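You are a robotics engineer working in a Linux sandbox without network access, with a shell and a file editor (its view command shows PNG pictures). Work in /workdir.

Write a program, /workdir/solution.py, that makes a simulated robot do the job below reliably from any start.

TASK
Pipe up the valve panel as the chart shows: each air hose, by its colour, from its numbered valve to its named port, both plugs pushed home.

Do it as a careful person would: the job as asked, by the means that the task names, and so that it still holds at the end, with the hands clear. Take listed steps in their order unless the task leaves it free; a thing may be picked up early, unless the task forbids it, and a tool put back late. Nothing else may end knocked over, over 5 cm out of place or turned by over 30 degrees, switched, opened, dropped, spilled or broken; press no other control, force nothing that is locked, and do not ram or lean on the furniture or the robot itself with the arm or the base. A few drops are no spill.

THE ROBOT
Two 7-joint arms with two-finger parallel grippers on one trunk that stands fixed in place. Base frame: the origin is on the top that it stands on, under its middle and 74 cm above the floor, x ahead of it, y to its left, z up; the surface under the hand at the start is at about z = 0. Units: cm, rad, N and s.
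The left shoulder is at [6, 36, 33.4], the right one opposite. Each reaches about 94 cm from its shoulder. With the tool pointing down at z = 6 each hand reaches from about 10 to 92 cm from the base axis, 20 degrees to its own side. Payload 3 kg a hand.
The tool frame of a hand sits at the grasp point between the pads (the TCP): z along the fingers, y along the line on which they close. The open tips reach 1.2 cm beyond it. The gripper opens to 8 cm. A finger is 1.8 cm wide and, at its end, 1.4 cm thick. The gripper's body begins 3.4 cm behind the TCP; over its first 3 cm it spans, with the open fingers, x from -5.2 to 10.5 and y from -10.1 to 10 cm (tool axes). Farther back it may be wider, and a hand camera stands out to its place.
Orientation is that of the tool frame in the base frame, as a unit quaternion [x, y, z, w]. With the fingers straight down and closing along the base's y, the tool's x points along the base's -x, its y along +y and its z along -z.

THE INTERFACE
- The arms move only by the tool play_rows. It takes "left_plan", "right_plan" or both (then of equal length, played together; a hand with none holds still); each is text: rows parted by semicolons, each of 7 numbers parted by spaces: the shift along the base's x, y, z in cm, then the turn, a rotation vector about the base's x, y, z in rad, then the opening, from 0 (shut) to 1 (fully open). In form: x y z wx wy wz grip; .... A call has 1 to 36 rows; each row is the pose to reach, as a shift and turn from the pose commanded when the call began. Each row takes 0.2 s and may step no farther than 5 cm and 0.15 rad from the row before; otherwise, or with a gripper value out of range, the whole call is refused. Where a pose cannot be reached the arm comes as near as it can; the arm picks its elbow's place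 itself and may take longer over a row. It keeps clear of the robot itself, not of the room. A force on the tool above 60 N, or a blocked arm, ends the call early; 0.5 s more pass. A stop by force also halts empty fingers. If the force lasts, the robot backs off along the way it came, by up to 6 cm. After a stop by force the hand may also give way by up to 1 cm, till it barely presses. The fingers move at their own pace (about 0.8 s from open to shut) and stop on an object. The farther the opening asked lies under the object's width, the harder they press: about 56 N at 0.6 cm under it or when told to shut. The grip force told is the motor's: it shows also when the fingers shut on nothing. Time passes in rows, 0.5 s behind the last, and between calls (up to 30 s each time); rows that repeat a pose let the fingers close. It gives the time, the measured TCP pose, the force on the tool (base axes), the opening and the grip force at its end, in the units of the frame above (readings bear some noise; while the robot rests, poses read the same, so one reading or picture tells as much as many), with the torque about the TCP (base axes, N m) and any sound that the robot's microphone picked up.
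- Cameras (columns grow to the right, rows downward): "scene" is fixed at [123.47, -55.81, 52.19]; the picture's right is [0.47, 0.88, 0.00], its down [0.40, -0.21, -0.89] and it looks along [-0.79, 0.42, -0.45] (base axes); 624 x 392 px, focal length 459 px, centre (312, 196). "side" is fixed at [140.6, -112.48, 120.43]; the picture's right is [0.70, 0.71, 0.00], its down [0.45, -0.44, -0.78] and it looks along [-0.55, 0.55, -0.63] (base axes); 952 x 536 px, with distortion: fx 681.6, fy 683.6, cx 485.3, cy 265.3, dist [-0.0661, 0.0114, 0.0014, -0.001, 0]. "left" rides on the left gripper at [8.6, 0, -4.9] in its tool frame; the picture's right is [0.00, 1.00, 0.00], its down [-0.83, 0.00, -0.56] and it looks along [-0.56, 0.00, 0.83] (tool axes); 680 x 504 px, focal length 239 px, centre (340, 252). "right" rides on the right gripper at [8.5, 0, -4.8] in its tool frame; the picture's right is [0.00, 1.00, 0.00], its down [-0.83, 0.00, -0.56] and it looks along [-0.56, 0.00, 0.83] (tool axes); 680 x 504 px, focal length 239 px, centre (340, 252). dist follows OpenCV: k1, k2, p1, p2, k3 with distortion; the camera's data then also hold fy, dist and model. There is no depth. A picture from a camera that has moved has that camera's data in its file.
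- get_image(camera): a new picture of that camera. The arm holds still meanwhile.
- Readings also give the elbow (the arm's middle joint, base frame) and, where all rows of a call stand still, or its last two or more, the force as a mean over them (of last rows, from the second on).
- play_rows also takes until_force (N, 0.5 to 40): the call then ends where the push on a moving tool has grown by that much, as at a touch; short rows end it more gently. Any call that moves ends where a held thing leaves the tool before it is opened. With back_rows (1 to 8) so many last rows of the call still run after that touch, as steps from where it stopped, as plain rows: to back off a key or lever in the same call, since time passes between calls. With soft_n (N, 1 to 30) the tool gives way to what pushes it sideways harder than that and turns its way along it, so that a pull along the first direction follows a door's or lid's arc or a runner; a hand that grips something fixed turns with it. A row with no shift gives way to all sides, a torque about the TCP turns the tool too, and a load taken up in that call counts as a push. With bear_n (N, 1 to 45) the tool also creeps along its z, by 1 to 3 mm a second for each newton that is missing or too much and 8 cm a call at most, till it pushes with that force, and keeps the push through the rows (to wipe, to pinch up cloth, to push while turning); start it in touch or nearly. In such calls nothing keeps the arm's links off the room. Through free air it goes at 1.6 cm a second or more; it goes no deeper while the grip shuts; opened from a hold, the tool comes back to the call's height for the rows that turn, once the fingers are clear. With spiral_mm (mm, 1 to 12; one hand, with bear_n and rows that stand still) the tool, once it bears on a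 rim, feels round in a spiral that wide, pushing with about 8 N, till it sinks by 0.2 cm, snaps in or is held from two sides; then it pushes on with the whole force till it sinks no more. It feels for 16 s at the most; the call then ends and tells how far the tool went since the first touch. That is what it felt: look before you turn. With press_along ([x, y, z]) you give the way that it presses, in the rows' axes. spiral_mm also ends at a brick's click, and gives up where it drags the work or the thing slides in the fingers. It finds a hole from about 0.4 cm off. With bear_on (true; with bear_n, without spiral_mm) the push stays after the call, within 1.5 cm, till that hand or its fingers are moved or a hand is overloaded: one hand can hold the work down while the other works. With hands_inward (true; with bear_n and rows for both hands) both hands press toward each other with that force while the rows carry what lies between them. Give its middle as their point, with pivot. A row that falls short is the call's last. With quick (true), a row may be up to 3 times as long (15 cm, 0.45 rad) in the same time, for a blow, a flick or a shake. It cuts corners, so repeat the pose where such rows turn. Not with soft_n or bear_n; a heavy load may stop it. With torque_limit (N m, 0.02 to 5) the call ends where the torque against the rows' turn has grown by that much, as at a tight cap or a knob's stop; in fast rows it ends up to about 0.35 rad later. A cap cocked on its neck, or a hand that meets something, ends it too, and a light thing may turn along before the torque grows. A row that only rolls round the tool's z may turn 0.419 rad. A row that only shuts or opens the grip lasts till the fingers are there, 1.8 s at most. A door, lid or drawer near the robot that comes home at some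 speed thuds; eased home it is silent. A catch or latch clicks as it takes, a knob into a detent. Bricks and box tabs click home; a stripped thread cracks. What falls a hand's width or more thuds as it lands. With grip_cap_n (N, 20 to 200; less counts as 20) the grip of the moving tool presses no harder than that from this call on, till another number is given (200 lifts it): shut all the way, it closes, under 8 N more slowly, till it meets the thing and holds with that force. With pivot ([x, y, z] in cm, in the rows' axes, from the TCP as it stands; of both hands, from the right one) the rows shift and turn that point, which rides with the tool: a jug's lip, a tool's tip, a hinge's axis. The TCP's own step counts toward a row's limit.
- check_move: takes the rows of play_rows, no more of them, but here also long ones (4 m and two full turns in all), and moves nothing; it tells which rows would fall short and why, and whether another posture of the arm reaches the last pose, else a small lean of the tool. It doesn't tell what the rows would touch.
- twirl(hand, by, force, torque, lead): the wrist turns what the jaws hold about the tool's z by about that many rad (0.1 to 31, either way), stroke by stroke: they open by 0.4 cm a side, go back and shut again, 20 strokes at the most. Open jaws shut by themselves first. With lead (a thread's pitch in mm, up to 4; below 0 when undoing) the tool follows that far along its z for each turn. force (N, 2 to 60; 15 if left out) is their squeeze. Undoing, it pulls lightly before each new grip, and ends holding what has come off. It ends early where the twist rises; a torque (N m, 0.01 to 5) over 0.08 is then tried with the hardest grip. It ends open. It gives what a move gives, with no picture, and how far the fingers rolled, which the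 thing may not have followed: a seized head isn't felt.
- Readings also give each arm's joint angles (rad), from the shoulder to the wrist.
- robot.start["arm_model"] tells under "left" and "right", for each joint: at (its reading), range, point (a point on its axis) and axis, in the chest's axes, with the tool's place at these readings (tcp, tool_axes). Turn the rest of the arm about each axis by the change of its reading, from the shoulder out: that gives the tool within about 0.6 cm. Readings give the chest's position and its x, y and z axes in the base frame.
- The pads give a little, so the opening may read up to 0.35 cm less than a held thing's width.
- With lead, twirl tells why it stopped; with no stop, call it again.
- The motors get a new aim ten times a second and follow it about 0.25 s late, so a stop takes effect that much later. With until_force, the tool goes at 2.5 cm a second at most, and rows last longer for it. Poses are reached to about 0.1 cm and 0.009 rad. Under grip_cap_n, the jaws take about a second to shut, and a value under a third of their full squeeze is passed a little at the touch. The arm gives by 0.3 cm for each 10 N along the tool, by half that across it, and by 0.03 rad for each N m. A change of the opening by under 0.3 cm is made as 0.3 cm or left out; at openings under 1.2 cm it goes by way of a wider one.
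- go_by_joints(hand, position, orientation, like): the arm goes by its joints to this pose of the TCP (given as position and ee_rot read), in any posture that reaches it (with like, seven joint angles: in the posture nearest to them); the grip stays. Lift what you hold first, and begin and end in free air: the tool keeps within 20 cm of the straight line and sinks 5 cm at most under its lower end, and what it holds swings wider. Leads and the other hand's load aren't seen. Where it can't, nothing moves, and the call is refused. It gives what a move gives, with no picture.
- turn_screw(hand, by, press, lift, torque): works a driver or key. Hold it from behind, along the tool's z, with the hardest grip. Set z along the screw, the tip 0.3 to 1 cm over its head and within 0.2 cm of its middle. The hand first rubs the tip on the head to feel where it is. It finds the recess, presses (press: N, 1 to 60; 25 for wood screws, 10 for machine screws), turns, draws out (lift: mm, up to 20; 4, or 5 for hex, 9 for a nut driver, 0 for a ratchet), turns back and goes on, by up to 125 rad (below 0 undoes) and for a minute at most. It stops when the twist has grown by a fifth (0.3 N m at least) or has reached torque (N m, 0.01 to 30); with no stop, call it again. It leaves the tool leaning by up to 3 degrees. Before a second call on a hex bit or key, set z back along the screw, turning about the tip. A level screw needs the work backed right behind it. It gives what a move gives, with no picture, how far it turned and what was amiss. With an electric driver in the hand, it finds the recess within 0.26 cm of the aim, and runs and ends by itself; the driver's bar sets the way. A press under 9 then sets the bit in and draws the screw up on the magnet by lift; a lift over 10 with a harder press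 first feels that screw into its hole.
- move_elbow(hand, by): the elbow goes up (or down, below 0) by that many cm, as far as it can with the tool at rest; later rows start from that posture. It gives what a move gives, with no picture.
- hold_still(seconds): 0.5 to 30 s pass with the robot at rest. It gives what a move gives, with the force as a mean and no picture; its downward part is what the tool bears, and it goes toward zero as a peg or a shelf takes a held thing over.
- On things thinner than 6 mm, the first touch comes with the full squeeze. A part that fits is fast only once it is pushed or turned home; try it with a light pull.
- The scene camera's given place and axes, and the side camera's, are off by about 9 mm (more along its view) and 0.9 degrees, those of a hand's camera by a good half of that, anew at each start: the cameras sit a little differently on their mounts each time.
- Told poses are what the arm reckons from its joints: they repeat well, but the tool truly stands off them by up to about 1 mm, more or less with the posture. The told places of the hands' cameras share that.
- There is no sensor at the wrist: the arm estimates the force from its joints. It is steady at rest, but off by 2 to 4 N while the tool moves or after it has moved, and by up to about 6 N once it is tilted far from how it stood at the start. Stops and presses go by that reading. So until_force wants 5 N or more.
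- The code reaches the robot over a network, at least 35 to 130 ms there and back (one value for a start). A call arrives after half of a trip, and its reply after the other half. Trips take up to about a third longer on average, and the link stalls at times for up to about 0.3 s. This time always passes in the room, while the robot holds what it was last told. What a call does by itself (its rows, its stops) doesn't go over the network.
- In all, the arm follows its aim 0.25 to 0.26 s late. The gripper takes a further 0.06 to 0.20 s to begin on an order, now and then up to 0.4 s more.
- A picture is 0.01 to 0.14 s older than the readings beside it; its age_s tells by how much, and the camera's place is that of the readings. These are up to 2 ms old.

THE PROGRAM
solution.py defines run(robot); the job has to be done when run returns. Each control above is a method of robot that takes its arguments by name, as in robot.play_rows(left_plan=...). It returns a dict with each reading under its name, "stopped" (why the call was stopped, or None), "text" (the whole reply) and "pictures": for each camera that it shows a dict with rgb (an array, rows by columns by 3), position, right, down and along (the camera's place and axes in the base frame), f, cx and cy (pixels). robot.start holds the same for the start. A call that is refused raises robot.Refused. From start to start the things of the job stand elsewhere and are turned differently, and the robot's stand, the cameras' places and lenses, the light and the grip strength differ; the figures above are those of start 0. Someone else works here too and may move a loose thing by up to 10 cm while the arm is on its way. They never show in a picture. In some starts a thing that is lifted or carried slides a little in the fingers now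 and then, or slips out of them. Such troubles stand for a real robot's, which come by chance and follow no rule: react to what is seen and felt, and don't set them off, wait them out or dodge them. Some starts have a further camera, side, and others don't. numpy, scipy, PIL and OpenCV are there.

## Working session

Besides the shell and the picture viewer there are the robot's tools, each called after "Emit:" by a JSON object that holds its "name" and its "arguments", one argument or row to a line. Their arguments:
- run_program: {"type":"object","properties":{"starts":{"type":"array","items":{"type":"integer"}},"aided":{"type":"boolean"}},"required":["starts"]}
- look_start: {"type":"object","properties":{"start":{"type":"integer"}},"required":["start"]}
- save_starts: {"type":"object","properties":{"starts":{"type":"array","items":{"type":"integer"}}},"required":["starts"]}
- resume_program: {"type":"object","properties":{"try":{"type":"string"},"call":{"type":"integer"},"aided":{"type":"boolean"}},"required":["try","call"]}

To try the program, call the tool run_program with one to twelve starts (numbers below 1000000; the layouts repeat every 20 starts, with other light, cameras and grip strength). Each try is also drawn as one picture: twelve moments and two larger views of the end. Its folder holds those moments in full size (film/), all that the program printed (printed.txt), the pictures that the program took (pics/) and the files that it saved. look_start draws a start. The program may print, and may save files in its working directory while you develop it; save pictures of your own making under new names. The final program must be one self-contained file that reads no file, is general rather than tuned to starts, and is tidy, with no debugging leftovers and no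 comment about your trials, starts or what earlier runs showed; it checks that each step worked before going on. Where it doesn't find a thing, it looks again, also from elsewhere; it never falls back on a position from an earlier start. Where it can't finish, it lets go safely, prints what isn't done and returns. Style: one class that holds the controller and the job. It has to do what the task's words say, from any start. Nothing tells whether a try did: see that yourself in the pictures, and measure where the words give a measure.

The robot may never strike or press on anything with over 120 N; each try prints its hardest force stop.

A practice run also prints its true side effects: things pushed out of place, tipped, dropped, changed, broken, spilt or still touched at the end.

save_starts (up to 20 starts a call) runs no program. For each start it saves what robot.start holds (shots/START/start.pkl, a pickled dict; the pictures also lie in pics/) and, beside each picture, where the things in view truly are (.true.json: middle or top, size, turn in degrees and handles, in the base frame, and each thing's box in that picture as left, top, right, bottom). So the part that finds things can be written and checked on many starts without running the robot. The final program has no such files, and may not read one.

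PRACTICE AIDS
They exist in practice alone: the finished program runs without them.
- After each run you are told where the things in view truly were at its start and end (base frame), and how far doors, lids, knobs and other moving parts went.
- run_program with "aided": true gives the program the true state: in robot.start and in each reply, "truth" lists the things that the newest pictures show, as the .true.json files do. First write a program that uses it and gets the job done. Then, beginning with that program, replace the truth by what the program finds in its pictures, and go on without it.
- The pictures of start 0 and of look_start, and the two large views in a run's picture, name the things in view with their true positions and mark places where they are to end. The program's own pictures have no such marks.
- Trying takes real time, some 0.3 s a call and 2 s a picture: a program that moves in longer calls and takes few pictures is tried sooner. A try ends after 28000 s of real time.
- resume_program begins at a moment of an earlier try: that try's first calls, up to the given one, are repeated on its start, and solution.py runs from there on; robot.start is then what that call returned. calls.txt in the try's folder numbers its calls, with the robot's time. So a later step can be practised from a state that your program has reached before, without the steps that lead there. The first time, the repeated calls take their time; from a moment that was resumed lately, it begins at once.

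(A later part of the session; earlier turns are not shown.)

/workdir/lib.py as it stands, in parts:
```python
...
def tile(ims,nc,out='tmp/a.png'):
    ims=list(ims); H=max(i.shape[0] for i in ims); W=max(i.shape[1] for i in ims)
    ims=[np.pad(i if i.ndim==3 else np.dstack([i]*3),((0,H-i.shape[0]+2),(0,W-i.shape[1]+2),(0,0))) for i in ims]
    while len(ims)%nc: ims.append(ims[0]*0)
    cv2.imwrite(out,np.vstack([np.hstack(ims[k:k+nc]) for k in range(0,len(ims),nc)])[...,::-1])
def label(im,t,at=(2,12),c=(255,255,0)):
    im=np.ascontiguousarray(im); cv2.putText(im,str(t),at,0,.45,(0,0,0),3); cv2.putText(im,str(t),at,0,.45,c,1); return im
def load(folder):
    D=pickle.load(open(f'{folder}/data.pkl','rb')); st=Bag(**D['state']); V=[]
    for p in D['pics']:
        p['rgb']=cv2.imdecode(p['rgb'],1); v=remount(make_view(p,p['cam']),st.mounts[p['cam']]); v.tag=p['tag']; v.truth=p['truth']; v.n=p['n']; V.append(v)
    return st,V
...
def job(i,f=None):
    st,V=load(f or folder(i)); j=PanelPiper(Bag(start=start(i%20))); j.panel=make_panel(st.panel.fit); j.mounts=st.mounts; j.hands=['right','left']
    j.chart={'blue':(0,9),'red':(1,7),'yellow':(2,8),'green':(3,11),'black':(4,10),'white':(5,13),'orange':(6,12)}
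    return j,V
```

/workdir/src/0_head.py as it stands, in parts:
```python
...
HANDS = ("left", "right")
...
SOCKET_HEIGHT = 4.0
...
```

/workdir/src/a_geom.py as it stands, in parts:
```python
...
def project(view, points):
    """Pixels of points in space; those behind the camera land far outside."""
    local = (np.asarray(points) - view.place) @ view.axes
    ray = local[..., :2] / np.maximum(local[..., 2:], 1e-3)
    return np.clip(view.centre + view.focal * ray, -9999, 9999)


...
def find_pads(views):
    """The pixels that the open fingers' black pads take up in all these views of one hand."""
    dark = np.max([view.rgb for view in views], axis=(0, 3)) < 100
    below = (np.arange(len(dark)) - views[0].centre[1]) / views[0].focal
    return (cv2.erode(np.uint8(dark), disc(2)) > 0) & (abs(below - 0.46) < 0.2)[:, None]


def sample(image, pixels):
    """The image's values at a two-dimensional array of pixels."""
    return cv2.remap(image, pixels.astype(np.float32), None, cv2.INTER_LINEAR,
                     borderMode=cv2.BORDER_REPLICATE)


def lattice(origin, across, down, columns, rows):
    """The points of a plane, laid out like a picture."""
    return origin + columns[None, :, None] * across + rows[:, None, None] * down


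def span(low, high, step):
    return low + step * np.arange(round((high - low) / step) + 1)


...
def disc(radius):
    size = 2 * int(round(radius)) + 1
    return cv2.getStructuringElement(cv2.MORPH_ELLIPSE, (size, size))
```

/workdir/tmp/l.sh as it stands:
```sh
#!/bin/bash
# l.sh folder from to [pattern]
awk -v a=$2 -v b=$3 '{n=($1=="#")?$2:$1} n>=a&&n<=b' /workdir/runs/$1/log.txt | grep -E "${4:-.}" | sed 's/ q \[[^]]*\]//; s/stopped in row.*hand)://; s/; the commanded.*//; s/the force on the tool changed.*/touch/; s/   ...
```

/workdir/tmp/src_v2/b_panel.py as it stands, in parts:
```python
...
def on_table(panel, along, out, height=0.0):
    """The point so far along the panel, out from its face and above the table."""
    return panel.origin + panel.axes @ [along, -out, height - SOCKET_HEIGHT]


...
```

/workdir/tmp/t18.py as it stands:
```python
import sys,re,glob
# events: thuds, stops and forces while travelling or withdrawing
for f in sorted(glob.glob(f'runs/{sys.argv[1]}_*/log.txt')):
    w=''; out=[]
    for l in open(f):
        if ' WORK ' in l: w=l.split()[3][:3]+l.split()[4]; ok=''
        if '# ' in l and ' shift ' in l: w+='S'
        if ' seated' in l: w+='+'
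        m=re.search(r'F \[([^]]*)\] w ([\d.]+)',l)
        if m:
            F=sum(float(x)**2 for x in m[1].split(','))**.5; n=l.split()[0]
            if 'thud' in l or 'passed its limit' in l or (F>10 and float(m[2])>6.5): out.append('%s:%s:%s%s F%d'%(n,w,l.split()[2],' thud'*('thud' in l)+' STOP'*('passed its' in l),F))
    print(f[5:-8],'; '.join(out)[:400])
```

Emit:
{"name": "run_program", "arguments": {
  "starts": [40,42,43,45,47,49,53,56,41,48,54,57],
  "aided": true
}}

```text
start 40: the program ran to its end; ended at 1594 s after 753 calls; force stops 0; side effects: none; picture: runs/015_start40/film.png
truly, at the start (base frame, cm): blue air hose middle [56.6, -13.9, 0.4]; blue hose plug middle [27.9, -7.7, 1.3], turned 85.0 degrees; blue hose plug middle [86.0, -17.0, 0.7], turned 40.0 degrees; red air hose middle [42.5, -22.5, 0.3]; red hose plug middle [11.4, -16.2, 0.7], turned -171.0 degrees; red hose plug middle [73.6, -28.7, 0.7], turned 168.0 degrees; yellow air hose middle [40.8, 1.4, 0.3]; yellow hose plug middle [9.6, 5.0, 0.7], turned -99.0 degrees; yellow hose plug middle [71.9, -4.1, 0.7], turned -146.0 degrees; green air hose middle [47.1, -19.4, 0.3]; green hose plug middle [16.0, -15.9, 0.7], turned -38.0 degrees; green hose plug middle [77.7, -19.9, 0.7], turned -73.0 degrees; black air hose middle [52.4, -6.2, 0.3]; black hose plug middle [23.1, 2.3, 0.7], turned 42.0 degrees; black hose plug middle [83.8, -6.8, 0.7], turned -75.0 degrees; white air hose middle [48.1, -23.1, 0.5]
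truly, at the end (base frame, cm): blue air hose middle [43.5, -9.7, 1.7]; blue hose plug middle [23.9, 6.0, 4.0], turned -7.0 degrees; blue hose plug middle [65.9, -1.3, 4.0], turned -168.0 degrees; red air hose middle [44.5, -11.4, 1.8]; red hose plug middle [28.0, 5.3, 4.0], turned 36.0 degrees; red hose plug middle [57.6, 0.1, 4.0], turned -130.0 degrees; yellow air hose middle [40.9, -8.7, 1.7]; yellow hose plug middle [32.2, 4.6, 4.0], turned 16.0 degrees; yellow hose plug middle [61.7, -0.6, 4.0], turned 173.0 degrees; green air hose middle [52.7, -10.0, 1.7]; green hose plug middle [36.3, 3.9, 4.0], turned -37.0 degrees; green hose plug middle [74.1, -2.7, 4.0], turned -104.0 degrees; black air hose middle [52.1, -12.1, 1.9]; black hose plug middle [40.4, 3.1, 4.0], turned -17.0 degrees; black hose plug middle [70.0, -2.0, 4.0], turned -89.0 degrees; white air hose middle [60.4, -14.1, 1.9]
seated 14 rounds 40 cpu 88

start 42: the program ran to its end; ended at 1335 s after 636 calls; force stops 1, the hardest at 60 N; side effects: none; picture: runs/015_start42/film.png
truly, at the start (base frame, cm): blue air hose middle [35.0, 18.4, 0.4]; blue hose plug middle [45.1, 48.0, 0.6], turned -100.0 degrees; blue hose plug middle [22.6, -10.2, 0.6], turned -128.0 degrees; red air hose middle [22.3, 22.3, 0.3]; red hose plug middle [29.3, 53.0, 0.6], turned -169.0 degrees; red hose plug middle [12.8, -7.5, 0.6], turned 143.0 degrees; yellow air hose middle [37.5, 1.5, 0.3]; yellow hose plug middle [47.3, 31.6, 0.6], turned 42.0 degrees; yellow hose plug middle [27.6, -28.7, 0.6], turned 114.0 degrees; green air hose middle [30.2, 10.3, 0.3]; green hose plug middle [35.4, 41.1, 0.6], turned 10.0 degrees; green hose plug middle [23.8, -18.9, 0.6], turned -58.0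 degrees; black air hose middle [37.0, 13.4, 0.7]; black hose plug middle [44.2, 42.6, 0.7], turned 92.0 degrees; black hose plug middle [34.2, -16.7, 0.6], turned 112.0 degrees; white air hose middle [19.3, 10.4, 0.5]
truly, at the end (base frame, cm): blue air hose middle [35.3, 17.8, 1.9]; blue hose plug middle [51.5, 37.4, 3.9], turned -84.0 degrees; blue hose plug middle [43.5, -4.4, 3.9], turned -110.0 degrees; red air hose middle [33.2, 21.6, 1.9]; red hose plug middle [50.7, 33.3, 3.9], turned -97.0 degrees; red hose plug middle [45.1, 3.8, 3.9], turned 83.0 degrees; yellow air hose middle [34.7, 13.4, 1.8]; yellow hose plug middle [49.9, 29.2, 3.9], turned -16.0 degrees; yellow hose plug middle [44.4, -0.4, 3.9], turned -101.0 degrees; green air hose middle [32.4, 7.1, 1.7]; green hose plug middle [49.1, 25.0, 3.9], turned 56.0 degrees; green hose plug middle [42.1, -12.7, 3.9], turned 109.0 degrees; black air hose middle [35.0, 13.6, 1.7]; black hose plug middle [48.4, 20.9, 3.9], turned -73.0 degrees; black hose plug middle [42.9, -8.6, 3.9], turned 176.0 degrees; white air hose middle [30.8, 1.0, 1.7]
seated 14 rounds 26 cpu 77

start 43: the program ran to its end; ended at 1485 s after 669 calls; force stops 0; side effects: none; picture: runs/015_start43/film.png
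truly, at the start (base frame, cm): blue air hose middle [29.1, -16.4, -0.2]; blue hose plug middle [25.7, 14.3, 0.1], turned 142.0 degrees; blue hose plug middle [37.8, -46.6, 0.1], turned -10.0 degrees; red air hose middle [18.7, 10.1, -0.3]; red hose plug middle [24.2, 41.1, 0.1], turned 152.0 degrees; red hose plug middle [17.0, -21.0, 0.1], turned 155.0 degrees; yellow air hose middle [36.0, 7.3, -0.2]; yellow hose plug middle [41.4, 38.6, 0.1], turned 32.0 degrees; yellow hose plug middle [28.4, -23.4, 0.1], turned -112.0 degrees; green air hose middle [28.5, 4.4, -0.3]; green hose plug middle [32.5, 35.1, 0.1], turned -30.0 degrees; green hose plug middle [23.4, -26.5, 0.1], turned 146.0 degrees; black air hose middle [38.3, -4.4, -0.2]; black hose plug middle [35.1, 24.1, 0.1], turned -51.0 degrees; black hose plug middle [37.1, -34.0, 0.1], turned -151.0 degrees; white air hose middle [22.5, -6.2, -0.3]
truly, at the end (base frame, cm): blue air hose middle [30.5, 3.5, 1.2]; blue hose plug middle [44.5, 24.8, 3.3], turned -17.0 degrees; blue hose plug middle [41.0, -17.7, 3.3], turned 99.0 degrees; red air hose middle [28.1, 7.7, 1.4]; red hose plug middle [44.1, 20.6, 3.3], turned -8.0 degrees; red hose plug middle [41.7, -9.3, 3.3], turned -112.0 degrees; yellow air hose middle [28.6, 3.3, 1.1]; yellow hose plug middle [43.8, 16.4, 3.4], turned -102.0 degrees; yellow hose plug middle [41.3, -13.5, 3.3], turned 90.0 degrees; green air hose middle [29.6, -3.5, 1.8]; green hose plug middle [43.5, 12.2, 3.3], turned -74.0 degrees; green hose plug middle [40.3, -26.0, 3.3], turned 51.0 degrees; black air hose middle [28.6, -2.2, 1.1]; black hose plug middle [43.1, 8.1, 3.3], turned 34.0 degrees; black hose plug middle [40.6, -21.8, 3.3], turned 86.0 degrees; white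 air hose middle [27.6, -14.8, 1.4]
seated 14 rounds 26 cpu 84

start 45: the program ran to its end; ended at 1291 s after 584 calls; force stops 0; side effects: none; picture: runs/015_start45/film.png
truly, at the start (base frame, cm): blue air hose middle [39.0, -15.0, -0.4]; blue hose plug middle [7.8, -9.8, -0.1], turned 31.0 degrees; blue hose plug middle [69.9, -21.8, -0.1], turned -106.0 degrees; red air hose middle [50.5, -32.7, -0.4]; red hose plug middle [25.5, -15.8, 0.0], turned -31.0 degrees; red hose plug middle [78.4, -34.3, -0.1], turned -67.0 degrees; yellow air hose middle [54.2, -11.1, -0.4]; yellow hose plug middle [25.5, -1.5, -0.1], turned -32.0 degrees; yellow hose plug middle [83.0, -17.8, -0.1], turned 37.0 degrees; green air hose middle [48.1, -17.2, -0.3]; green hose plug middle [17.2, -10.7, -0.1], turned 173.0 degrees; green hose plug middle [78.9, -24.6, -0.1], turned -152.0 degrees; black air hose middle [42.9, -4.6, -0.4]; black hose plug middle [13.9, 2.7, -0.1], turned -60.0 degrees; black hose plug middle [72.3, -8.7, -0.1], turned -73.0 degrees; white air hose middle [45.1, -23.7, -0.4]
truly, at the end (base frame, cm): blue air hose middle [38.5, -12.2, 1.0]; blue hose plug middle [19.5, 5.0, 3.3], turned 174.0 degrees; blue hose plug middle [61.0, -4.7, 3.2], turned -18.0 degrees; red air hose middle [39.5, -13.0, 1.9]; red hose plug middle [23.6, 4.1, 3.2], turned -12.0 degrees; red hose plug middle [52.8, -2.8, 3.2], turned -92.0 degrees; yellow air hose middle [43.6, -13.0, 1.2]; yellow hose plug middle [27.7, 3.2, 3.2], turned 6.0 degrees; yellow hose plug middle [56.9, -3.8, 3.2], turned -80.0 degrees; green air hose middle [46.8, -15.2, 1.0]; green hose plug middle [31.8, 2.2, 3.2], turned -12.0 degrees; green hose plug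 middle [69.1, -6.6, 3.2], turned -56.0 degrees; black air hose middle [44.0, -14.6, 0.8]; black hose plug middle [35.9, 1.2, 3.2], turned 101.0 degrees; black hose plug middle [65.1, -5.7, 3.2], turned 174.0 degrees; white air hose middle [53.0, -15.0, 1.4]
seated 14 rounds 21 cpu 51

start 47: the program ran to its end; ended at 1523 s after 698 calls; force stops 0; side effects: none; picture: runs/015_start47/film.png
truly, at the start (base frame, cm): blue air hose middle [34.6, -27.3, 0.0]; blue hose plug middle [26.2, 1.0, 0.1], turned -7.0 degrees; blue hose plug middle [42.8, -56.3, 0.1], turned 162.0 degrees; red air hose middle [15.8, -6.8, -0.3]; red hose plug middle [16.0, 21.7, 0.1], turned -47.0 degrees; red hose plug middle [17.0, -36.3, 0.1], turned -3.0 degrees; yellow air hose middle [37.0, -6.2, -0.1]; yellow hose plug middle [37.7, 25.3, 0.1], turned 166.0 degrees; yellow hose plug middle [34.9, -37.7, 0.1], turned -89.0 degrees; green air hose middle [26.0, -15.2, -0.3]; green hose plug middle [21.9, 16.1, 0.1], turned -172.0 degrees; green hose plug middle [30.0, -46.4, 0.1], turned -7.0 degrees; black air hose middle [38.1, -19.9, -0.2]; black hose plug middle [34.2, 11.5, 0.1], turned 11.0 degrees; black hose plug middle [41.2, -51.4, 0.1], turned -147.0 degrees; white air hose middle [24.2, -23.5, -0.3]
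truly, at the end (base frame, cm): blue air hose middle [29.9, -12.5, 1.4]; blue hose plug middle [38.5, 12.8, 3.4], turned -82.0 degrees; blue hose plug middle [43.5, -29.5, 3.4], turned -83.0 degrees; red air hose middle [25.8, -7.6, 1.4]; red hose plug middle [39.0, 8.6, 3.4], turned -161.0 degrees; red hose plug middle [42.5, -21.2, 3.4], turned 97.0 degrees; yellow air hose middle [27.9, -8.2, 1.0]; yellow hose plug middle [39.5, 4.5, 3.3], turned 38.0 degrees; yellow hose plug middle [43.0, -25.3, 3.4], turned 142.0 degrees; green air hose middle [28.7, -19.7, 1.3]; green hose plug middle [39.9, 0.3, 3.4], turned 82.0 degrees; green hose plug middle [44.4, -37.9, 3.4], turned -83.0 degrees; black air hose middle [29.9, -18.3, 1.9]; black hose plug middle [40.5, -3.9, 3.4], turned -83.0 degrees; black hose plug middle [43.9, -33.7, 3.4], turned -83.0 degrees; white air hose middle [30.0, -27.4, 1.0]
seated 14 rounds 28 cpu 90

start 49: the program ran to its end; ended at 1625 s after 771 calls; force stops 0; side effects: none; picture: runs/015_start49/film.png
truly, at the start (base frame, cm): blue air hose middle [31.9, 2.5, -0.3]; blue hose plug middle [21.2, 27.9, 0.1], turned -121.0 degrees; blue hose plug middle [36.6, -27.2, 0.1], turned -141.0 degrees; red air hose middle [18.9, -6.8, -0.2]; red hose plug middle [9.2, 23.1, 0.1], turned 81.0 degrees; red hose plug middle [26.3, -36.8, 0.1], turned -4.0 degrees; yellow air hose middle [34.9, -0.6, -0.3]; yellow hose plug middle [34.7, 30.5, 0.1], turned 36.0 degrees; yellow hose plug middle [39.9, -31.0, 0.1], turned -144.0 degrees; green air hose middle [31.9, -19.8, -0.3]; green hose plug middle [24.5, 11.1, 0.1], turned 98.0 degrees; green hose plug middle [39.4, -50.5, 0.1], turned 100.0 degrees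; black air hose middle [41.4, -7.4, -0.3]; black hose plug middle [36.6, 23.9, 0.1], turned 163.0 degrees; black hose plug middle [46.3, -38.8, 0.1], turned 97.0 degrees; white air hose middle [21.3, -9.3, -0.3]
truly, at the end (base frame, cm): blue air hose middle [32.1, -2.5, 1.2]; blue hose plug middle [40.0, 22.6, 3.3], turned -68.0 degrees; blue hose plug middle [46.9, -19.4, 3.4], turned 86.0 degrees; red air hose middle [28.3, 1.3, 1.3]; red hose plug middle [40.6, 18.4, 3.4], turned -161.0 degrees; red hose plug middle [45.6, -11.1, 3.3], turned 135.0 degrees; yellow air hose middle [32.2, -7.4, 0.8]; yellow hose plug middle [41.3, 14.3, 3.3], turned -25.0 degrees; yellow hose plug middle [46.2, -15.3, 3.4], turned 101.0 degrees; green air hose middle [34.3, -13.0, 1.6]; green hose plug middle [42.0, 10.2, 3.3], turned 99.0 degrees; green hose plug middle [48.3, -27.7, 3.3], turned 100.0 degrees; black air hose middle [32.9, -14.1, 1.6]; black hose plug middle [42.7, 6.0, 3.3], turned 68.0 degrees; black hose plug middle [47.6, -23.6, 3.4], turned 103.0 degrees; white air hose middle [34.4, -15.5, 1.5]
seated 14 rounds 32 cpu 98

start 53: the program ran to its end; ended at 1456 s after 660 calls; force stops 0; side effects: none; picture: runs/015_start53/film.png
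truly, at the start (base frame, cm): blue air hose middle [39.1, -0.8, -0.2]; blue hose plug middle [29.9, 28.2, 0.1], turned -132.0 degrees; blue hose plug middle [38.8, -32.1, 0.1], turned 4.0 degrees; red air hose middle [16.2, -9.9, -0.2]; red hose plug middle [17.4, 17.1, 0.1], turned -59.0 degrees; red hose plug middle [17.5, -39.3, 0.1], turned -34.0 degrees; yellow air hose middle [35.3, -11.9, -0.2]; yellow hose plug middle [35.1, 17.7, 0.1], turned -34.0 degrees; yellow hose plug middle [37.0, -42.6, 0.1], turned 159.0 degrees; green air hose middle [27.3, -4.6, -0.2]; green hose plug middle [22.2, 26.4, 0.1], turned -16.0 degrees; green hose plug middle [31.9, -35.7, 0.1], turned -143.0 degrees; black air hose middle [43.5, -13.4, -0.2]; black hose plug middle [39.6, 18.1, 0.1], turned -93.0 degrees; black hose plug middle [46.6, -44.9, 0.1], turned -2.0 degrees; white air hose middle [22.3, -19.5, -0.2]
truly, at the end (base frame, cm): blue air hose middle [31.7, -2.2, 0.8]; blue hose plug middle [40.9, 19.8, 3.4], turned -82.0 degrees; blue hose plug middle [47.2, -22.4, 3.4], turned -97.0 degrees; red air hose middle [30.7, -4.9, 1.3]; red hose plug middle [41.6, 15.6, 3.4], turned -53.0 degrees; red hose plug middle [46.0, -14.1, 3.4], turned -64.0 degrees; yellow air hose middle [32.1, -9.6, 1.2]; yellow hose plug middle [42.2, 11.4, 3.4], turned -59.0 degrees; yellow hose plug middle [46.6, -18.2, 3.4], turned -85.0 degrees; green air hose middle [32.1, -12.2, 1.2]; green hose plug middle [42.8, 7.3, 3.4], turned -65.0 degrees; green hose plug middle [48.4, -30.7, 3.4], turned -113.0 degrees; black air hose middle [31.0, -14.3, 1.1]; black hose plug middle [43.4, 3.1, 3.4], turned -81.0 degrees; black hose plug middle [47.8, -26.5, 3.4], turned -82.0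 degrees; white air hose middle [33.3, -21.4, 1.9]
seated 14 rounds 25 cpu 68

start 56: the program ran to its end; ended at 1597 s after 738 calls; force stops 0; side effects: none; picture: runs/015_start56/film.png
truly, at the start (base frame, cm): blue air hose middle [29.8, -7.0, -0.3]; blue hose plug middle [28.7, 22.6, 0.0], turned -17.0 degrees; blue hose plug middle [34.3, -37.2, 0.0], turned -4.0 degrees; red air hose middle [20.4, -16.6, -0.3]; red hose plug middle [16.3, 14.8, 0.0], turned 140.0 degrees; red hose plug middle [26.2, -47.5, 0.0], turned 158.0 degrees; yellow air hose middle [34.5, -15.8, -0.1]; yellow hose plug middle [32.3, 13.8, 0.0], turned -118.0 degrees; yellow hose plug middle [43.6, -45.8, 0.0], turned 130.0 degrees; green air hose middle [26.1, 0.2, 0.0]; green hose plug middle [14.5, 28.0, 0.1], turned -59.0 degrees; green hose plug middle [34.4, -29.4, 0.0], turned 38.0 degrees; black air hose middle [37.6, 3.4, -0.3]; black hose plug middle [33.4, 34.9, 0.0], turned 81.0 degrees; black hose plug middle [41.7, -28.0, 0.0], turned 91.0 degrees; white air hose middle [26.0, -9.3, -0.3]
truly, at the end (base frame, cm): blue air hose middle [32.1, -0.3, 0.9]; blue hose plug middle [46.8, -17.8, 3.3], turned -176.0 degrees; red air hose middle [35.4, -1.3, 1.8]; red hose plug middle [40.9, 20.2, 3.3], turned 26.0 degrees; red hose plug middle [45.5, -9.5, 3.4], turned 96.0 degrees; yellow air hose middle [32.6, -6.1, 1.0]; yellow hose plug middle [41.6, 16.0, 3.3], turned -48.0 degrees; yellow hose plug middle [46.1, -13.6, 3.3], turned -80.0 degrees; green air hose middle [34.5, -10.9, 1.8]; green hose plug middle [42.2, 11.9, 3.3], turned -81.0 degrees; green hose plug middle [48.0, -26.1, 3.3], turned -78.0 degrees; black air hose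 middle [34.8, -4.6, 1.2]; black hose plug middle [42.7, 7.8, 3.3], turned -20.0 degrees; black hose plug middle [47.4, -21.9, 3.4], turned -82.0 degrees; white air hose middle [35.1, -15.1, 1.4]; white hose plug middle [43.5, 3.6, 3.3], turned -57.0 degrees
seated 14 rounds 29 cpu 87

start 41: the program ran to its end; ended at 1504 s after 697 calls; force stops 0; side effects: none; picture: runs/015_start41/film.png
truly, at the start (base frame, cm): blue air hose middle [33.5, -12.4, -0.5]; blue hose plug middle [25.5, 18.3, -0.2], turned 131.0 degrees; blue hose plug middle [41.4, -43.1, -0.2], turned -57.0 degrees; red air hose middle [23.7, -12.3, -0.4]; red hose plug middle [10.8, 16.0, -0.2], turned -93.0 degrees; red hose plug middle [33.6, -42.4, -0.2], turned 120.0 degrees; yellow air hose middle [38.9, 2.8, -0.5]; yellow hose plug middle [36.4, 34.3, -0.2], turned -37.0 degrees; yellow hose plug middle [41.4, -28.8, -0.2], turned 172.0 degrees; green air hose middle [23.6, -6.6, -0.4]; green hose plug middle [21.1, 24.1, -0.2], turned -81.0 degrees; green hose plug middle [27.8, -35.9, -0.2], turned -141.0 degrees; black air hose middle [33.5, -5.9, -0.4]; black hose plug middle [30.9, 25.3, -0.2], turned -14.0 degrees; black hose plug middle [38.7, -37.1, -0.2], turned -85.0 degrees; white air hose middle [19.4, -5.7, -0.5]
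truly, at the end (base frame, cm): blue air hose middle [29.8, 3.0, 0.6]; blue hose plug middle [39.2, 25.5, 3.1], turned 86.0 degrees; blue hose plug middle [43.5, -16.9, 3.1], turned 131.0 degrees; red air hose middle [28.7, 2.7, 1.3]; red hose plug middle [39.5, 21.3, 3.1], turned 95.0 degrees; red hose plug middle [42.7, -8.5, 3.1], turned 102.0 degrees; yellow air hose middle [29.2, 3.3, 0.9]; yellow hose plug middle [40.0, 17.2, 3.1], turned 55.0 degrees; yellow hose plug middle [43.1, -12.7, 3.1], turned -89.0 degrees; green air hose middle [29.8, -8.1, 1.0]; green hose plug middle [40.4, 13.0, 3.1], turned -84.0 degrees; green hose plug middle [44.4, -25.2, 3.1], turned -85.0 degrees; black air hose middle [31.6, -7.6, 0.9]; black hose plug middle [40.9, 8.8, 3.1], turned -84.0 degrees; black hose plug middle [44.0, -21.1, 3.1], turned 142.0 degrees; white air hose middle [30.1, -14.3, 1.1]
seated 14 rounds 28 cpu 84

start 48: the program ran to its end; ended at 1847 s after 918 calls; force stops 1, the hardest at 94 N; side effects: none; picture: runs/015_start48/film.png
truly, at the start (base frame, cm): blue air hose middle [43.4, 5.5, -0.2]; blue hose plug middle [52.5, 35.6, 0.1], turned -104.0 degrees; blue hose plug middle [36.2, -25.2, 0.1], turned -28.0 degrees; red air hose middle [12.6, 7.0, -0.2]; red hose plug middle [25.3, 34.2, 0.1], turned -60.0 degrees; red hose plug middle [0.6, -21.1, 0.1], turned -50.0 degrees; yellow air hose middle [39.1, -0.1, 0.1]; yellow hose plug middle [39.3, 27.0, 0.2], turned -41.0 degrees; yellow hose plug middle [25.5, -27.3, 0.1], turned -60.0 degrees; green air hose middle [19.3, 5.5, -0.2]; green hose plug middle [35.2, 32.0, 0.1], turned -79.0 degrees; green hose plug middle [16.9, -23.1, 0.1], turned -141.0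 degrees; black air hose middle [38.1, -1.9, -0.2]; black hose plug middle [44.7, 29.1, 0.1], turned 47.0 degrees; black hose plug middle [31.4, -32.9, 0.1], turned 98.0 degrees; white air hose middle [23.6, 15.1, -0.1]
truly, at the end (base frame, cm): blue air hose middle [35.1, 11.9, 1.4]; blue hose plug middle [49.6, 27.7, 3.4], turned -56.0 degrees; blue hose plug middle [40.2, -13.9, 3.4], turned -112.0 degrees; red air hose middle [34.6, 14.8, 1.7]; red hose plug middle [48.7, 23.6, 3.4], turned -82.0 degrees; red hose plug middle [42.1, -5.7, 3.4], turned -101.0 degrees; yellow air hose middle [36.5, 0.6, 1.0]; yellow hose plug middle [47.7, 19.5, 3.4], turned 79.0 degrees; yellow hose plug middle [41.2, -9.8, 3.4], turned 93.0 degrees; green air hose middle [29.9, -2.8, 1.3]; green hose plug middle [46.8, 15.4, 3.4], turned 32.0 degrees; green hose plug middle [38.4, -22.1, 3.4], turned 77.0 degrees; black air hose middle [32.9, 0.5, 2.6]; black hose plug middle [45.9, 11.3, 3.4], turned 70.0 degrees; black hose plug middle [39.3, -18.0, 3.4], turned 152.0 degrees; white air hose middle [27.8, -8.0, 1.4]
seated 14 rounds 38 cpu 103

start 54: the program ran to its end; ended at 1825 s after 867 calls; force stops 0; side effects: none; picture: runs/015_start54/film.png
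truly, at the start (base frame, cm): blue air hose middle [30.3, -12.7, -0.5]; blue hose plug middle [25.4, 17.4, -0.2], turned -1.0 degrees; blue hose plug middle [33.3, -43.1, -0.2], turned 0.0 degrees; red air hose middle [22.0, -12.6, -0.5]; red hose plug middle [18.7, 18.0, -0.2], turned 96.0 degrees; red hose plug middle [25.3, -42.8, -0.2], turned -148.0 degrees; yellow air hose middle [38.7, -23.3, -0.5]; yellow hose plug middle [33.1, 7.8, -0.2], turned 108.0 degrees; yellow hose plug middle [39.2, -54.4, -0.2], turned 13.0 degrees; green air hose middle [30.7, -21.3, -0.4]; green hose plug middle [25.8, 9.7, -0.2], turned -119.0 degrees; green hose plug middle [32.6, -52.7, -0.2], turned 35.0 degrees; black air hose middle [42.2, -9.1, -0.5]; black hose plug middle [37.6, 22.2, -0.2], turned 140.0 degrees; black hose plug middle [46.6, -40.4, -0.2], turned 148.0 degrees; white air hose middle [26.3, -27.4, -0.4]
truly, at the end (base frame, cm): blue air hose middle [33.5, -12.6, 0.5]; blue hose plug middle [40.2, 13.2, 3.1], turned 30.0 degrees; blue hose plug middle [47.1, -28.8, 3.1], turned -113.0 degrees; red air hose middle [28.4, -7.6, 1.0]; red hose plug middle [40.8, 9.0, 3.1], turned 39.0 degrees; red hose plug middle [45.7, -20.6, 3.1], turned 101.0 degrees; yellow air hose middle [34.4, -17.2, 0.7]; yellow hose plug middle [41.5, 4.9, 3.1], turned -75.0 degrees; yellow hose plug middle [46.4, -24.7, 3.1], turned 117.0 degrees; green air hose middle [32.3, -18.6, 0.6]; green hose plug middle [42.2, 0.8, 3.1], turned 88.0 degrees; green hose plug middle [48.4, -37.1, 3.1], turned -120.0 degrees; black air hose middle [31.1, -16.1, 1.3]; black hose plug middle [42.9, -3.4, 3.1], turned -81.0 degrees; black hose plug middle [47.8, -33.0, 3.1], turned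 -80.0 degrees; white air hose middle [34.0, -30.0, 1.0]
seated 14 rounds 39 cpu 109

start 57: the program ran to its end; ended at 1326 s after 629 calls; force stops 0; side effects: none; picture: runs/015_start57/film.png
truly, at the start (base frame, cm): blue air hose middle [34.3, -26.1, 0.1]; blue hose plug middle [28.1, 4.6, 0.5], turned 1.0 degrees; blue hose plug middle [35.3, -57.2, 0.5], turned -65.0 degrees; red air hose middle [24.7, -9.2, 0.2]; red hose plug middle [23.2, 22.4, 0.5], turned 91.0 degrees; red hose plug middle [21.9, -40.5, 0.5], turned -108.0 degrees; yellow air hose middle [36.4, -14.3, 0.1]; yellow hose plug middle [31.0, 16.8, 0.5], turned -124.0 degrees; yellow hose plug middle [46.1, -44.1, 0.5], turned -134.0 degrees; green air hose middle [29.6, -20.6, 0.2]; green hose plug middle [19.5, 8.6, 0.5], turned 12.0 degrees; green hose plug middle [33.6, -50.3, 0.5], turned -157.0 degrees; black air hose middle [41.7, -3.9, 0.1]; black hose plug middle [34.3, 26.9, 0.5], turned 151.0 degrees; black hose plug middle [49.0, -34.5, 0.5], turned 10.0 degrees; white air hose middle [22.2, -21.0, 0.1]
truly, at the end (base frame, cm): blue air hose middle [32.7, -8.7, 1.9]; blue hose plug middle [39.7, 16.5, 3.8], turned 96.0 degrees; blue hose plug middle [48.3, -25.2, 3.8], turned -117.0 degrees; red air hose middle [32.5, -10.0, 1.8]; red hose plug middle [40.6, 12.4, 3.8], turned 69.0 degrees; red hose plug middle [46.6, -17.0, 3.8], turned 95.0 degrees; yellow air hose middle [32.0, -13.3, 1.5]; yellow hose plug middle [41.4, 8.3, 3.8], turned 54.0 degrees; yellow hose plug middle [47.5, -21.1, 3.8], turned -85.0 degrees; green air hose middle [33.3, -18.3, 1.9]; green hose plug middle [42.3, 4.2, 3.8], turned 51.0 degrees; green hose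 plug middle [50.0, -33.4, 3.8], turned 134.0 degrees; black air hose middle [32.5, -16.8, 1.4]; black hose plug middle [43.1, 0.1, 3.8], turned -165.0 degrees; black hose plug middle [49.2, -29.3, 3.8], turned 102.0 degrees; white air hose middle [34.3, -24.5, 2.0]
seated 14 rounds 25 cpu 70
```

```bash
cd /workdir; rm -rf runs/015*/pics; rm -rf tmp/src_v3; cp -r src tmp/src_v3; python3 tmp/t18.py 015 | grep :; grep -H " snag " runs/015*/log.txt | cut -c10-60; n=$(grep "passed its limit" runs/015_start48/log.txt | cut -d' ' -f1); tmp/l.sh 015_start48 $((n-6)) $((n+4)) | cut -c1-130
```

```text
015_start42 216:whi5S:play STOP F1
015_start48 72:bla10S:go_b thud F1; 458:gre11S:go_b thud F2; 792:yel2S:play STOP F3
015_start54 194:bla10S:play F29; 196:bla10S:play F25
015_start57 392:bla4S:go_b F11
start48/log.txt:#    439 snag -1.00 True inhand (-4
start48/log.txt:#    445 snag -1.00 True inhand (2.
start48/log.txt:#    450 snag -1.00 True inhand (3.
start48/log.txt:#    455 snag -1.00 True inhand (7.
start48/log.txt:#    611 snag 1.00 False inhand (-6
start48/log.txt:#    754 snag -1.00 False inhand (-
start49/log.txt:#    523 snag -1.00 True
start49/log.txt:#    529 snag -1.00 True
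start49/log.txt:#    534 snag -1.00 True
start49/log.txt:#    539 snag -1.00 True
start54/log.txt:#    136 snag -1.00 False inhand (-
start56/log.txt:#    263 snag 1.00 True inhand (10.
start56/log.txt:#    269 snag 1.00 True inhand (12.
786 1603.3 go_b r [30.63, 1.27, 33.74] F [0.4, 0.4, 0.5] w 7.95 dq 0.00 
787 pic 122 right look_at/survey
# 787 WORK yellow 2 [ 25.45 -22.11] -2.43 0.03 58 False (right (0.32 True 0) 0.65) t1603
# 787 shift (right 41 -0.80 0.34 28.40 [-1.15 -3.83] -0.50)
788 1607.4 go_b r [27.97, -0.87, 22.79] F [1.1, 0.4, 0.3] w 7.95 dq 0.01 
789 1609.4 go_b r [36.54, -9.41, 11.93] F [-0.6, 0.2, -0.5] w 7.95 dq 0.08 
790 1610.4 go_b r [35.85, -11.16, 9.89] F [0.9, -0.8, 0.1] w 7.95 dq 0.10 
791 pic 123 right close_look/shift
# 791 close [ 0.03 -0.04 0. ]
# 791 stand 2.00 2.28
792 1611.9 play r [37.55, -11.49, 4.81] F [0.3, 0.1, 3.6] w 2.55 the force on the tool passed its limit at 94 N (the readings are 
# 792 touch inf 2.55
793 1614.2 play r [37.05, -11.48, 9.21] F [1.0, -0.3, -0.3] w 2.05 {'until_force': 14} 
794 1616.2 play r [37.05, -11.48, 9.21] F [0.9, -0.2, -0.3] w 7.95 
795 1618.5 play r [35.59, -11.24, 13.39] F [0.2, 0.1, -0.6] w 7.95 {'until_force': 14} 
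796 pic 124 right snagged_side/let_go
```

```bash
cd /workdir && grep "^216 " runs/015_start42/log.txt | cut -c1-400; tmp/l.sh 015_start42 214 218 | cut -c1-100;  tmp/l.sh 015_start48 432 458 "play|go_b"| cut -c1-100; tmp/l.sh 015_start54 190 199 | cut -c1-100; python3 - <<'E'
import cv2,numpy as np,glob
ims=[]
for f,n in [(48,439),(48,445),(48,455),(48,611),(48,754),(49,523),(49,539),(54,136),(56,263),(56,269)]:
    p=min(glob.glob(f'runs/015_start{f}/h_*.jpg'),key=lambda p:abs(int(p.split('_')[-1][:-4])-n)); im=cv2.imread(p)[120:,100:580]; im=cv2.resize(im,None,fx=.66,fy=.66); cv2.putText(im,p[9:],(2,12),0,.45,(0,255,255),1); ims.append(im)
cv2.imwrite('tmp/a.png',np.vstack([np.hstack(ims[k:k+5]) for k in (0,5)]))
E
```

```text
216 406.1 play l [30.49, 35.7, 1.39] F [-0.1, 1.4, 1.3] w 2.62 q [-1.27  0.48  0.86  2.88 -0.83  0.45 -2.2 ]  {'until_force': 7}  stopped in row 15 (left hand): the force on the tool passed its limit at 60 N (the readings are from after the stop); the commanded pose is now the me
214 pic 40 left close_look/shift
# 214 close [ 0.4 -0.75 -0. ]
# 214 stand 2.60 0.80
215 402.6 play l [30.58, 35.72, 3.37] F [-0.6, 0.5, 2.8] w 2.62 
216 406.1 play l [30.49, 35.7, 1.39] F [-0.1, 1.4, 1.3] w 2.62 {'until_force': 7} the force on the t
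217 406.8 play l [30.47, 35.69, 1.49] F [-0.2, 1.1, 0.4] w 2.62 
218 408.6 play l [30.46, 35.7, 1.48] F [-0.2, 1.2, 0.4] w 1.47 
# 218 touch 0.10 1.47
432 927.6 play l [20.16, -0.36, 1.2] F [1.3, -1.0, 3.0] w 0.4 {'until_force': 7} touch
433 928.4 play l [20.16, -0.33, 1.19] F [0.9, -1.9, 2.9] w 0.4 
434 930.3 play l [20.06, -0.31, 1.17] F [0.4, 0.0, 2.4] w 7.97 
435 932.7 play l [20.06, -0.28, 5.59] F [0.7, -1.6, -0.1] w 8.0 {'until_force': 14} 
436 936.4 play l [20.11, -0.29, 13.32] F [0.4, -0.4, -2.5] w 8.0 {'until_force': 14} 
440 939.6 play l [14.28, -1.74, 12.43] F [-0.5, -0.1, -1.1] w 8.0 {'until_force': 15} 
441 942.0 play l [14.37, -1.65, 16.91] F [-0.2, 0.0, -3.4] w 8.0 {'until_force': 14} 
442 944.0 play l [14.31, -1.79, 13.42] F [-0.5, -2.7, -0.5] w 8.0 {'until_force': 14} 
446 946.6 play l [14.35, -1.81, 17.88] F [-1.1, -1.5, 0.0] w 8.0 {'until_force': 14} 
447 949.0 play l [14.37, -1.78, 13.42] F [-0.6, -2.4, -0.6] w 8.0 {'until_force': 14} 
451 951.6 play l [14.37, -1.8, 17.91] F [-0.7, -0.8, -4.6] w 8.0 {'until_force': 14} 
452 954.0 play l [14.44, -1.79, 13.4] F [-0.7, -0.9, -0.3] w 8.0 {'until_force': 14} 
456 956.6 play l [14.47, -1.74, 17.87] F [0.1, -1.6, -3.6] w 8.0 {'until_force': 14} 
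457 958.9 play l [14.46, -1.81, 13.33] F [0.4, -1.8, -0.3] w 8.0 {'until_force': 14} 
458 960.6 go_b l [30.68, 1.32, 33.77] F [0.6, -0.6, -2.6] w 8.0 dq 0.00 ['heard: thud'] 
190 pic 36 right look_at/survey
# 190 WORK black 10 [54.25 -3.27] -1.59 0.05 66 True None t365
# 190 shift (right 41 1.15 0.68 23.32 [-14.66 -20.25] -1.50)
191 370.4 go_b r [41.55, -15.33, 23.49] F [2.3, -0.6, 0.2] w 8.0 dq 0.04 
192 372.3 go_b r [34.01, -0.2, 9.69] F [1.5, 0.2, 1.4] w 8.0 dq 0.05 
193 pic 37 right close_look/shift
# 193 close [0.14 0.05 0. ]
# 193 stand 6.70 1.65
194 374.0 play r [38.2, -0.46, 3.55] F [-16.7, -5.5, 23.9] w 6.65 
195 375.3 play r [38.03, -0.42, 3.67] F [-4.2, -1.0, 8.8] w 6.69 {'until_force': 7} touch
196 376.1 play r [38.09, -0.39, 3.81] F [-21.3, -1.4, 13.8] w 6.67 
# 196 touch 3.05 6.67
197 378.3 play r [38.12, -0.61, 7.53] F [1.1, 1.9, -2.2] w 6.71 {'until_force': 14} 
198 379.8 play r [38.13, -0.61, 7.48] F [0.8, 1.2, -1.1] w 8.0 
199 383.2 play r [34.02, -0.12, 13.16] F [1.8, 0.3, -1.5] w 8.0 {'until_force': 14} 
```

View /workdir/tmp/a.png

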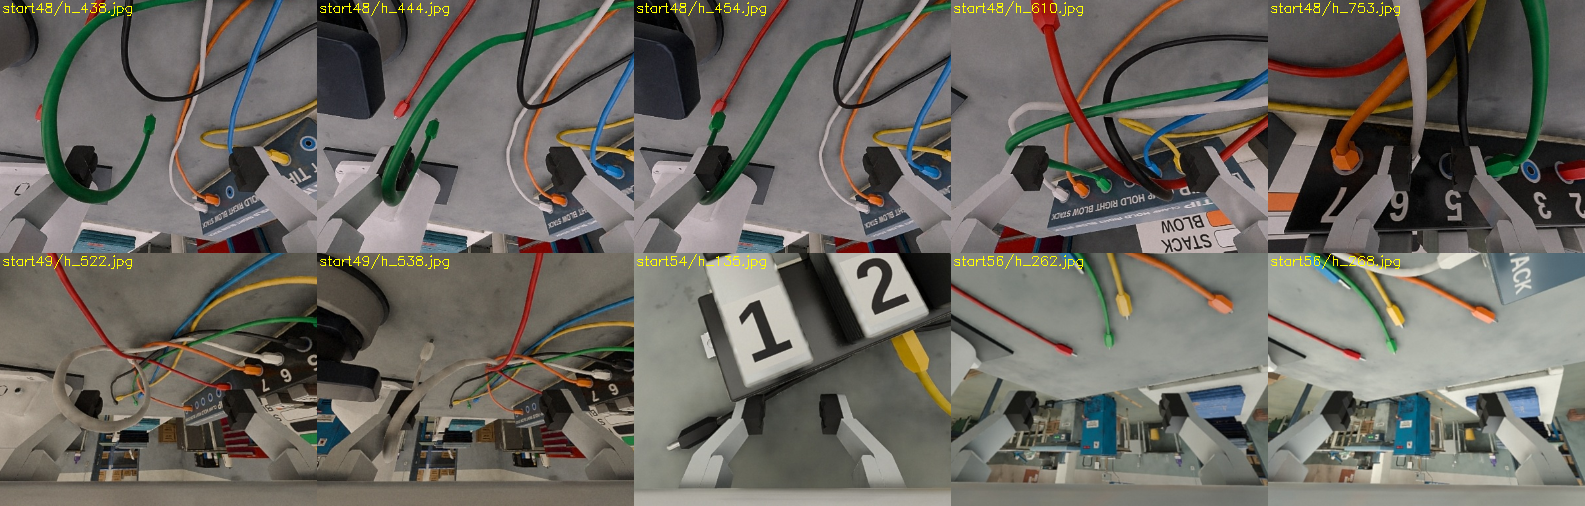

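```bash
cd /workdir && export OMP_NUM_THREADS=1 && ls runs/015_start48 | grep -v jpg | tr '\n' ' '; cat > tmp/t20.py <<'E'
exec(open('lib.py').read())
ims=[]
for f in sorted(glob.glob('runs/015_*')):
    j,V=job(int(f.split('start')[1]),f); st,_=load(f); P=j.panel; out=[]
    for h in HANDS:
        vs=[v for v in st.socket_views if v.camera==h]; p2=find_pads(vs); p4=cv2.erode(np.uint8(p2),disc(2))>0
        for v in V:
            if v.camera==h and 'snag' in v.tag:
                c=[((v.rgb[p].max(1)>130)|(np.ptp(v.rgb[p],axis=1)>45)).sum() for p in (p2,p4)]
                if c[0]>10: out.append('%d:%d/%d'%(v.n,*c))
    print(f[9:],*out)
    row=[]
    for v,a in zip([v for v in V if 'inspect' in v.tag][-2:],(12.6,46.8)):
        pts=lattice(on_table(P,a,0,SOCKET_HEIGHT),P.along,-P.inward,span(-15,15,.08),span(-1,5,.08))
        im=sample(v.rgb,project(v,pts)); im[round(3.7/.08),::3]=255; row.append(im)
    ims.append(label(np.hstack(row),f[14:],(2,70)))
tile(ims,2)
E
python3 tmp/t20.py
```

```text
calls.txt data.pkl film film.png log.txt printed.txt solution.py start40
start41
start42
start43
start45
start47
start48 437:72/15 443:943/873 448:872/807 453:71/25
start49 521:141/104 527:611/469 532:407/394 537:752/685
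start53
start54
start56 261:84/50 267:80/48
start57
```

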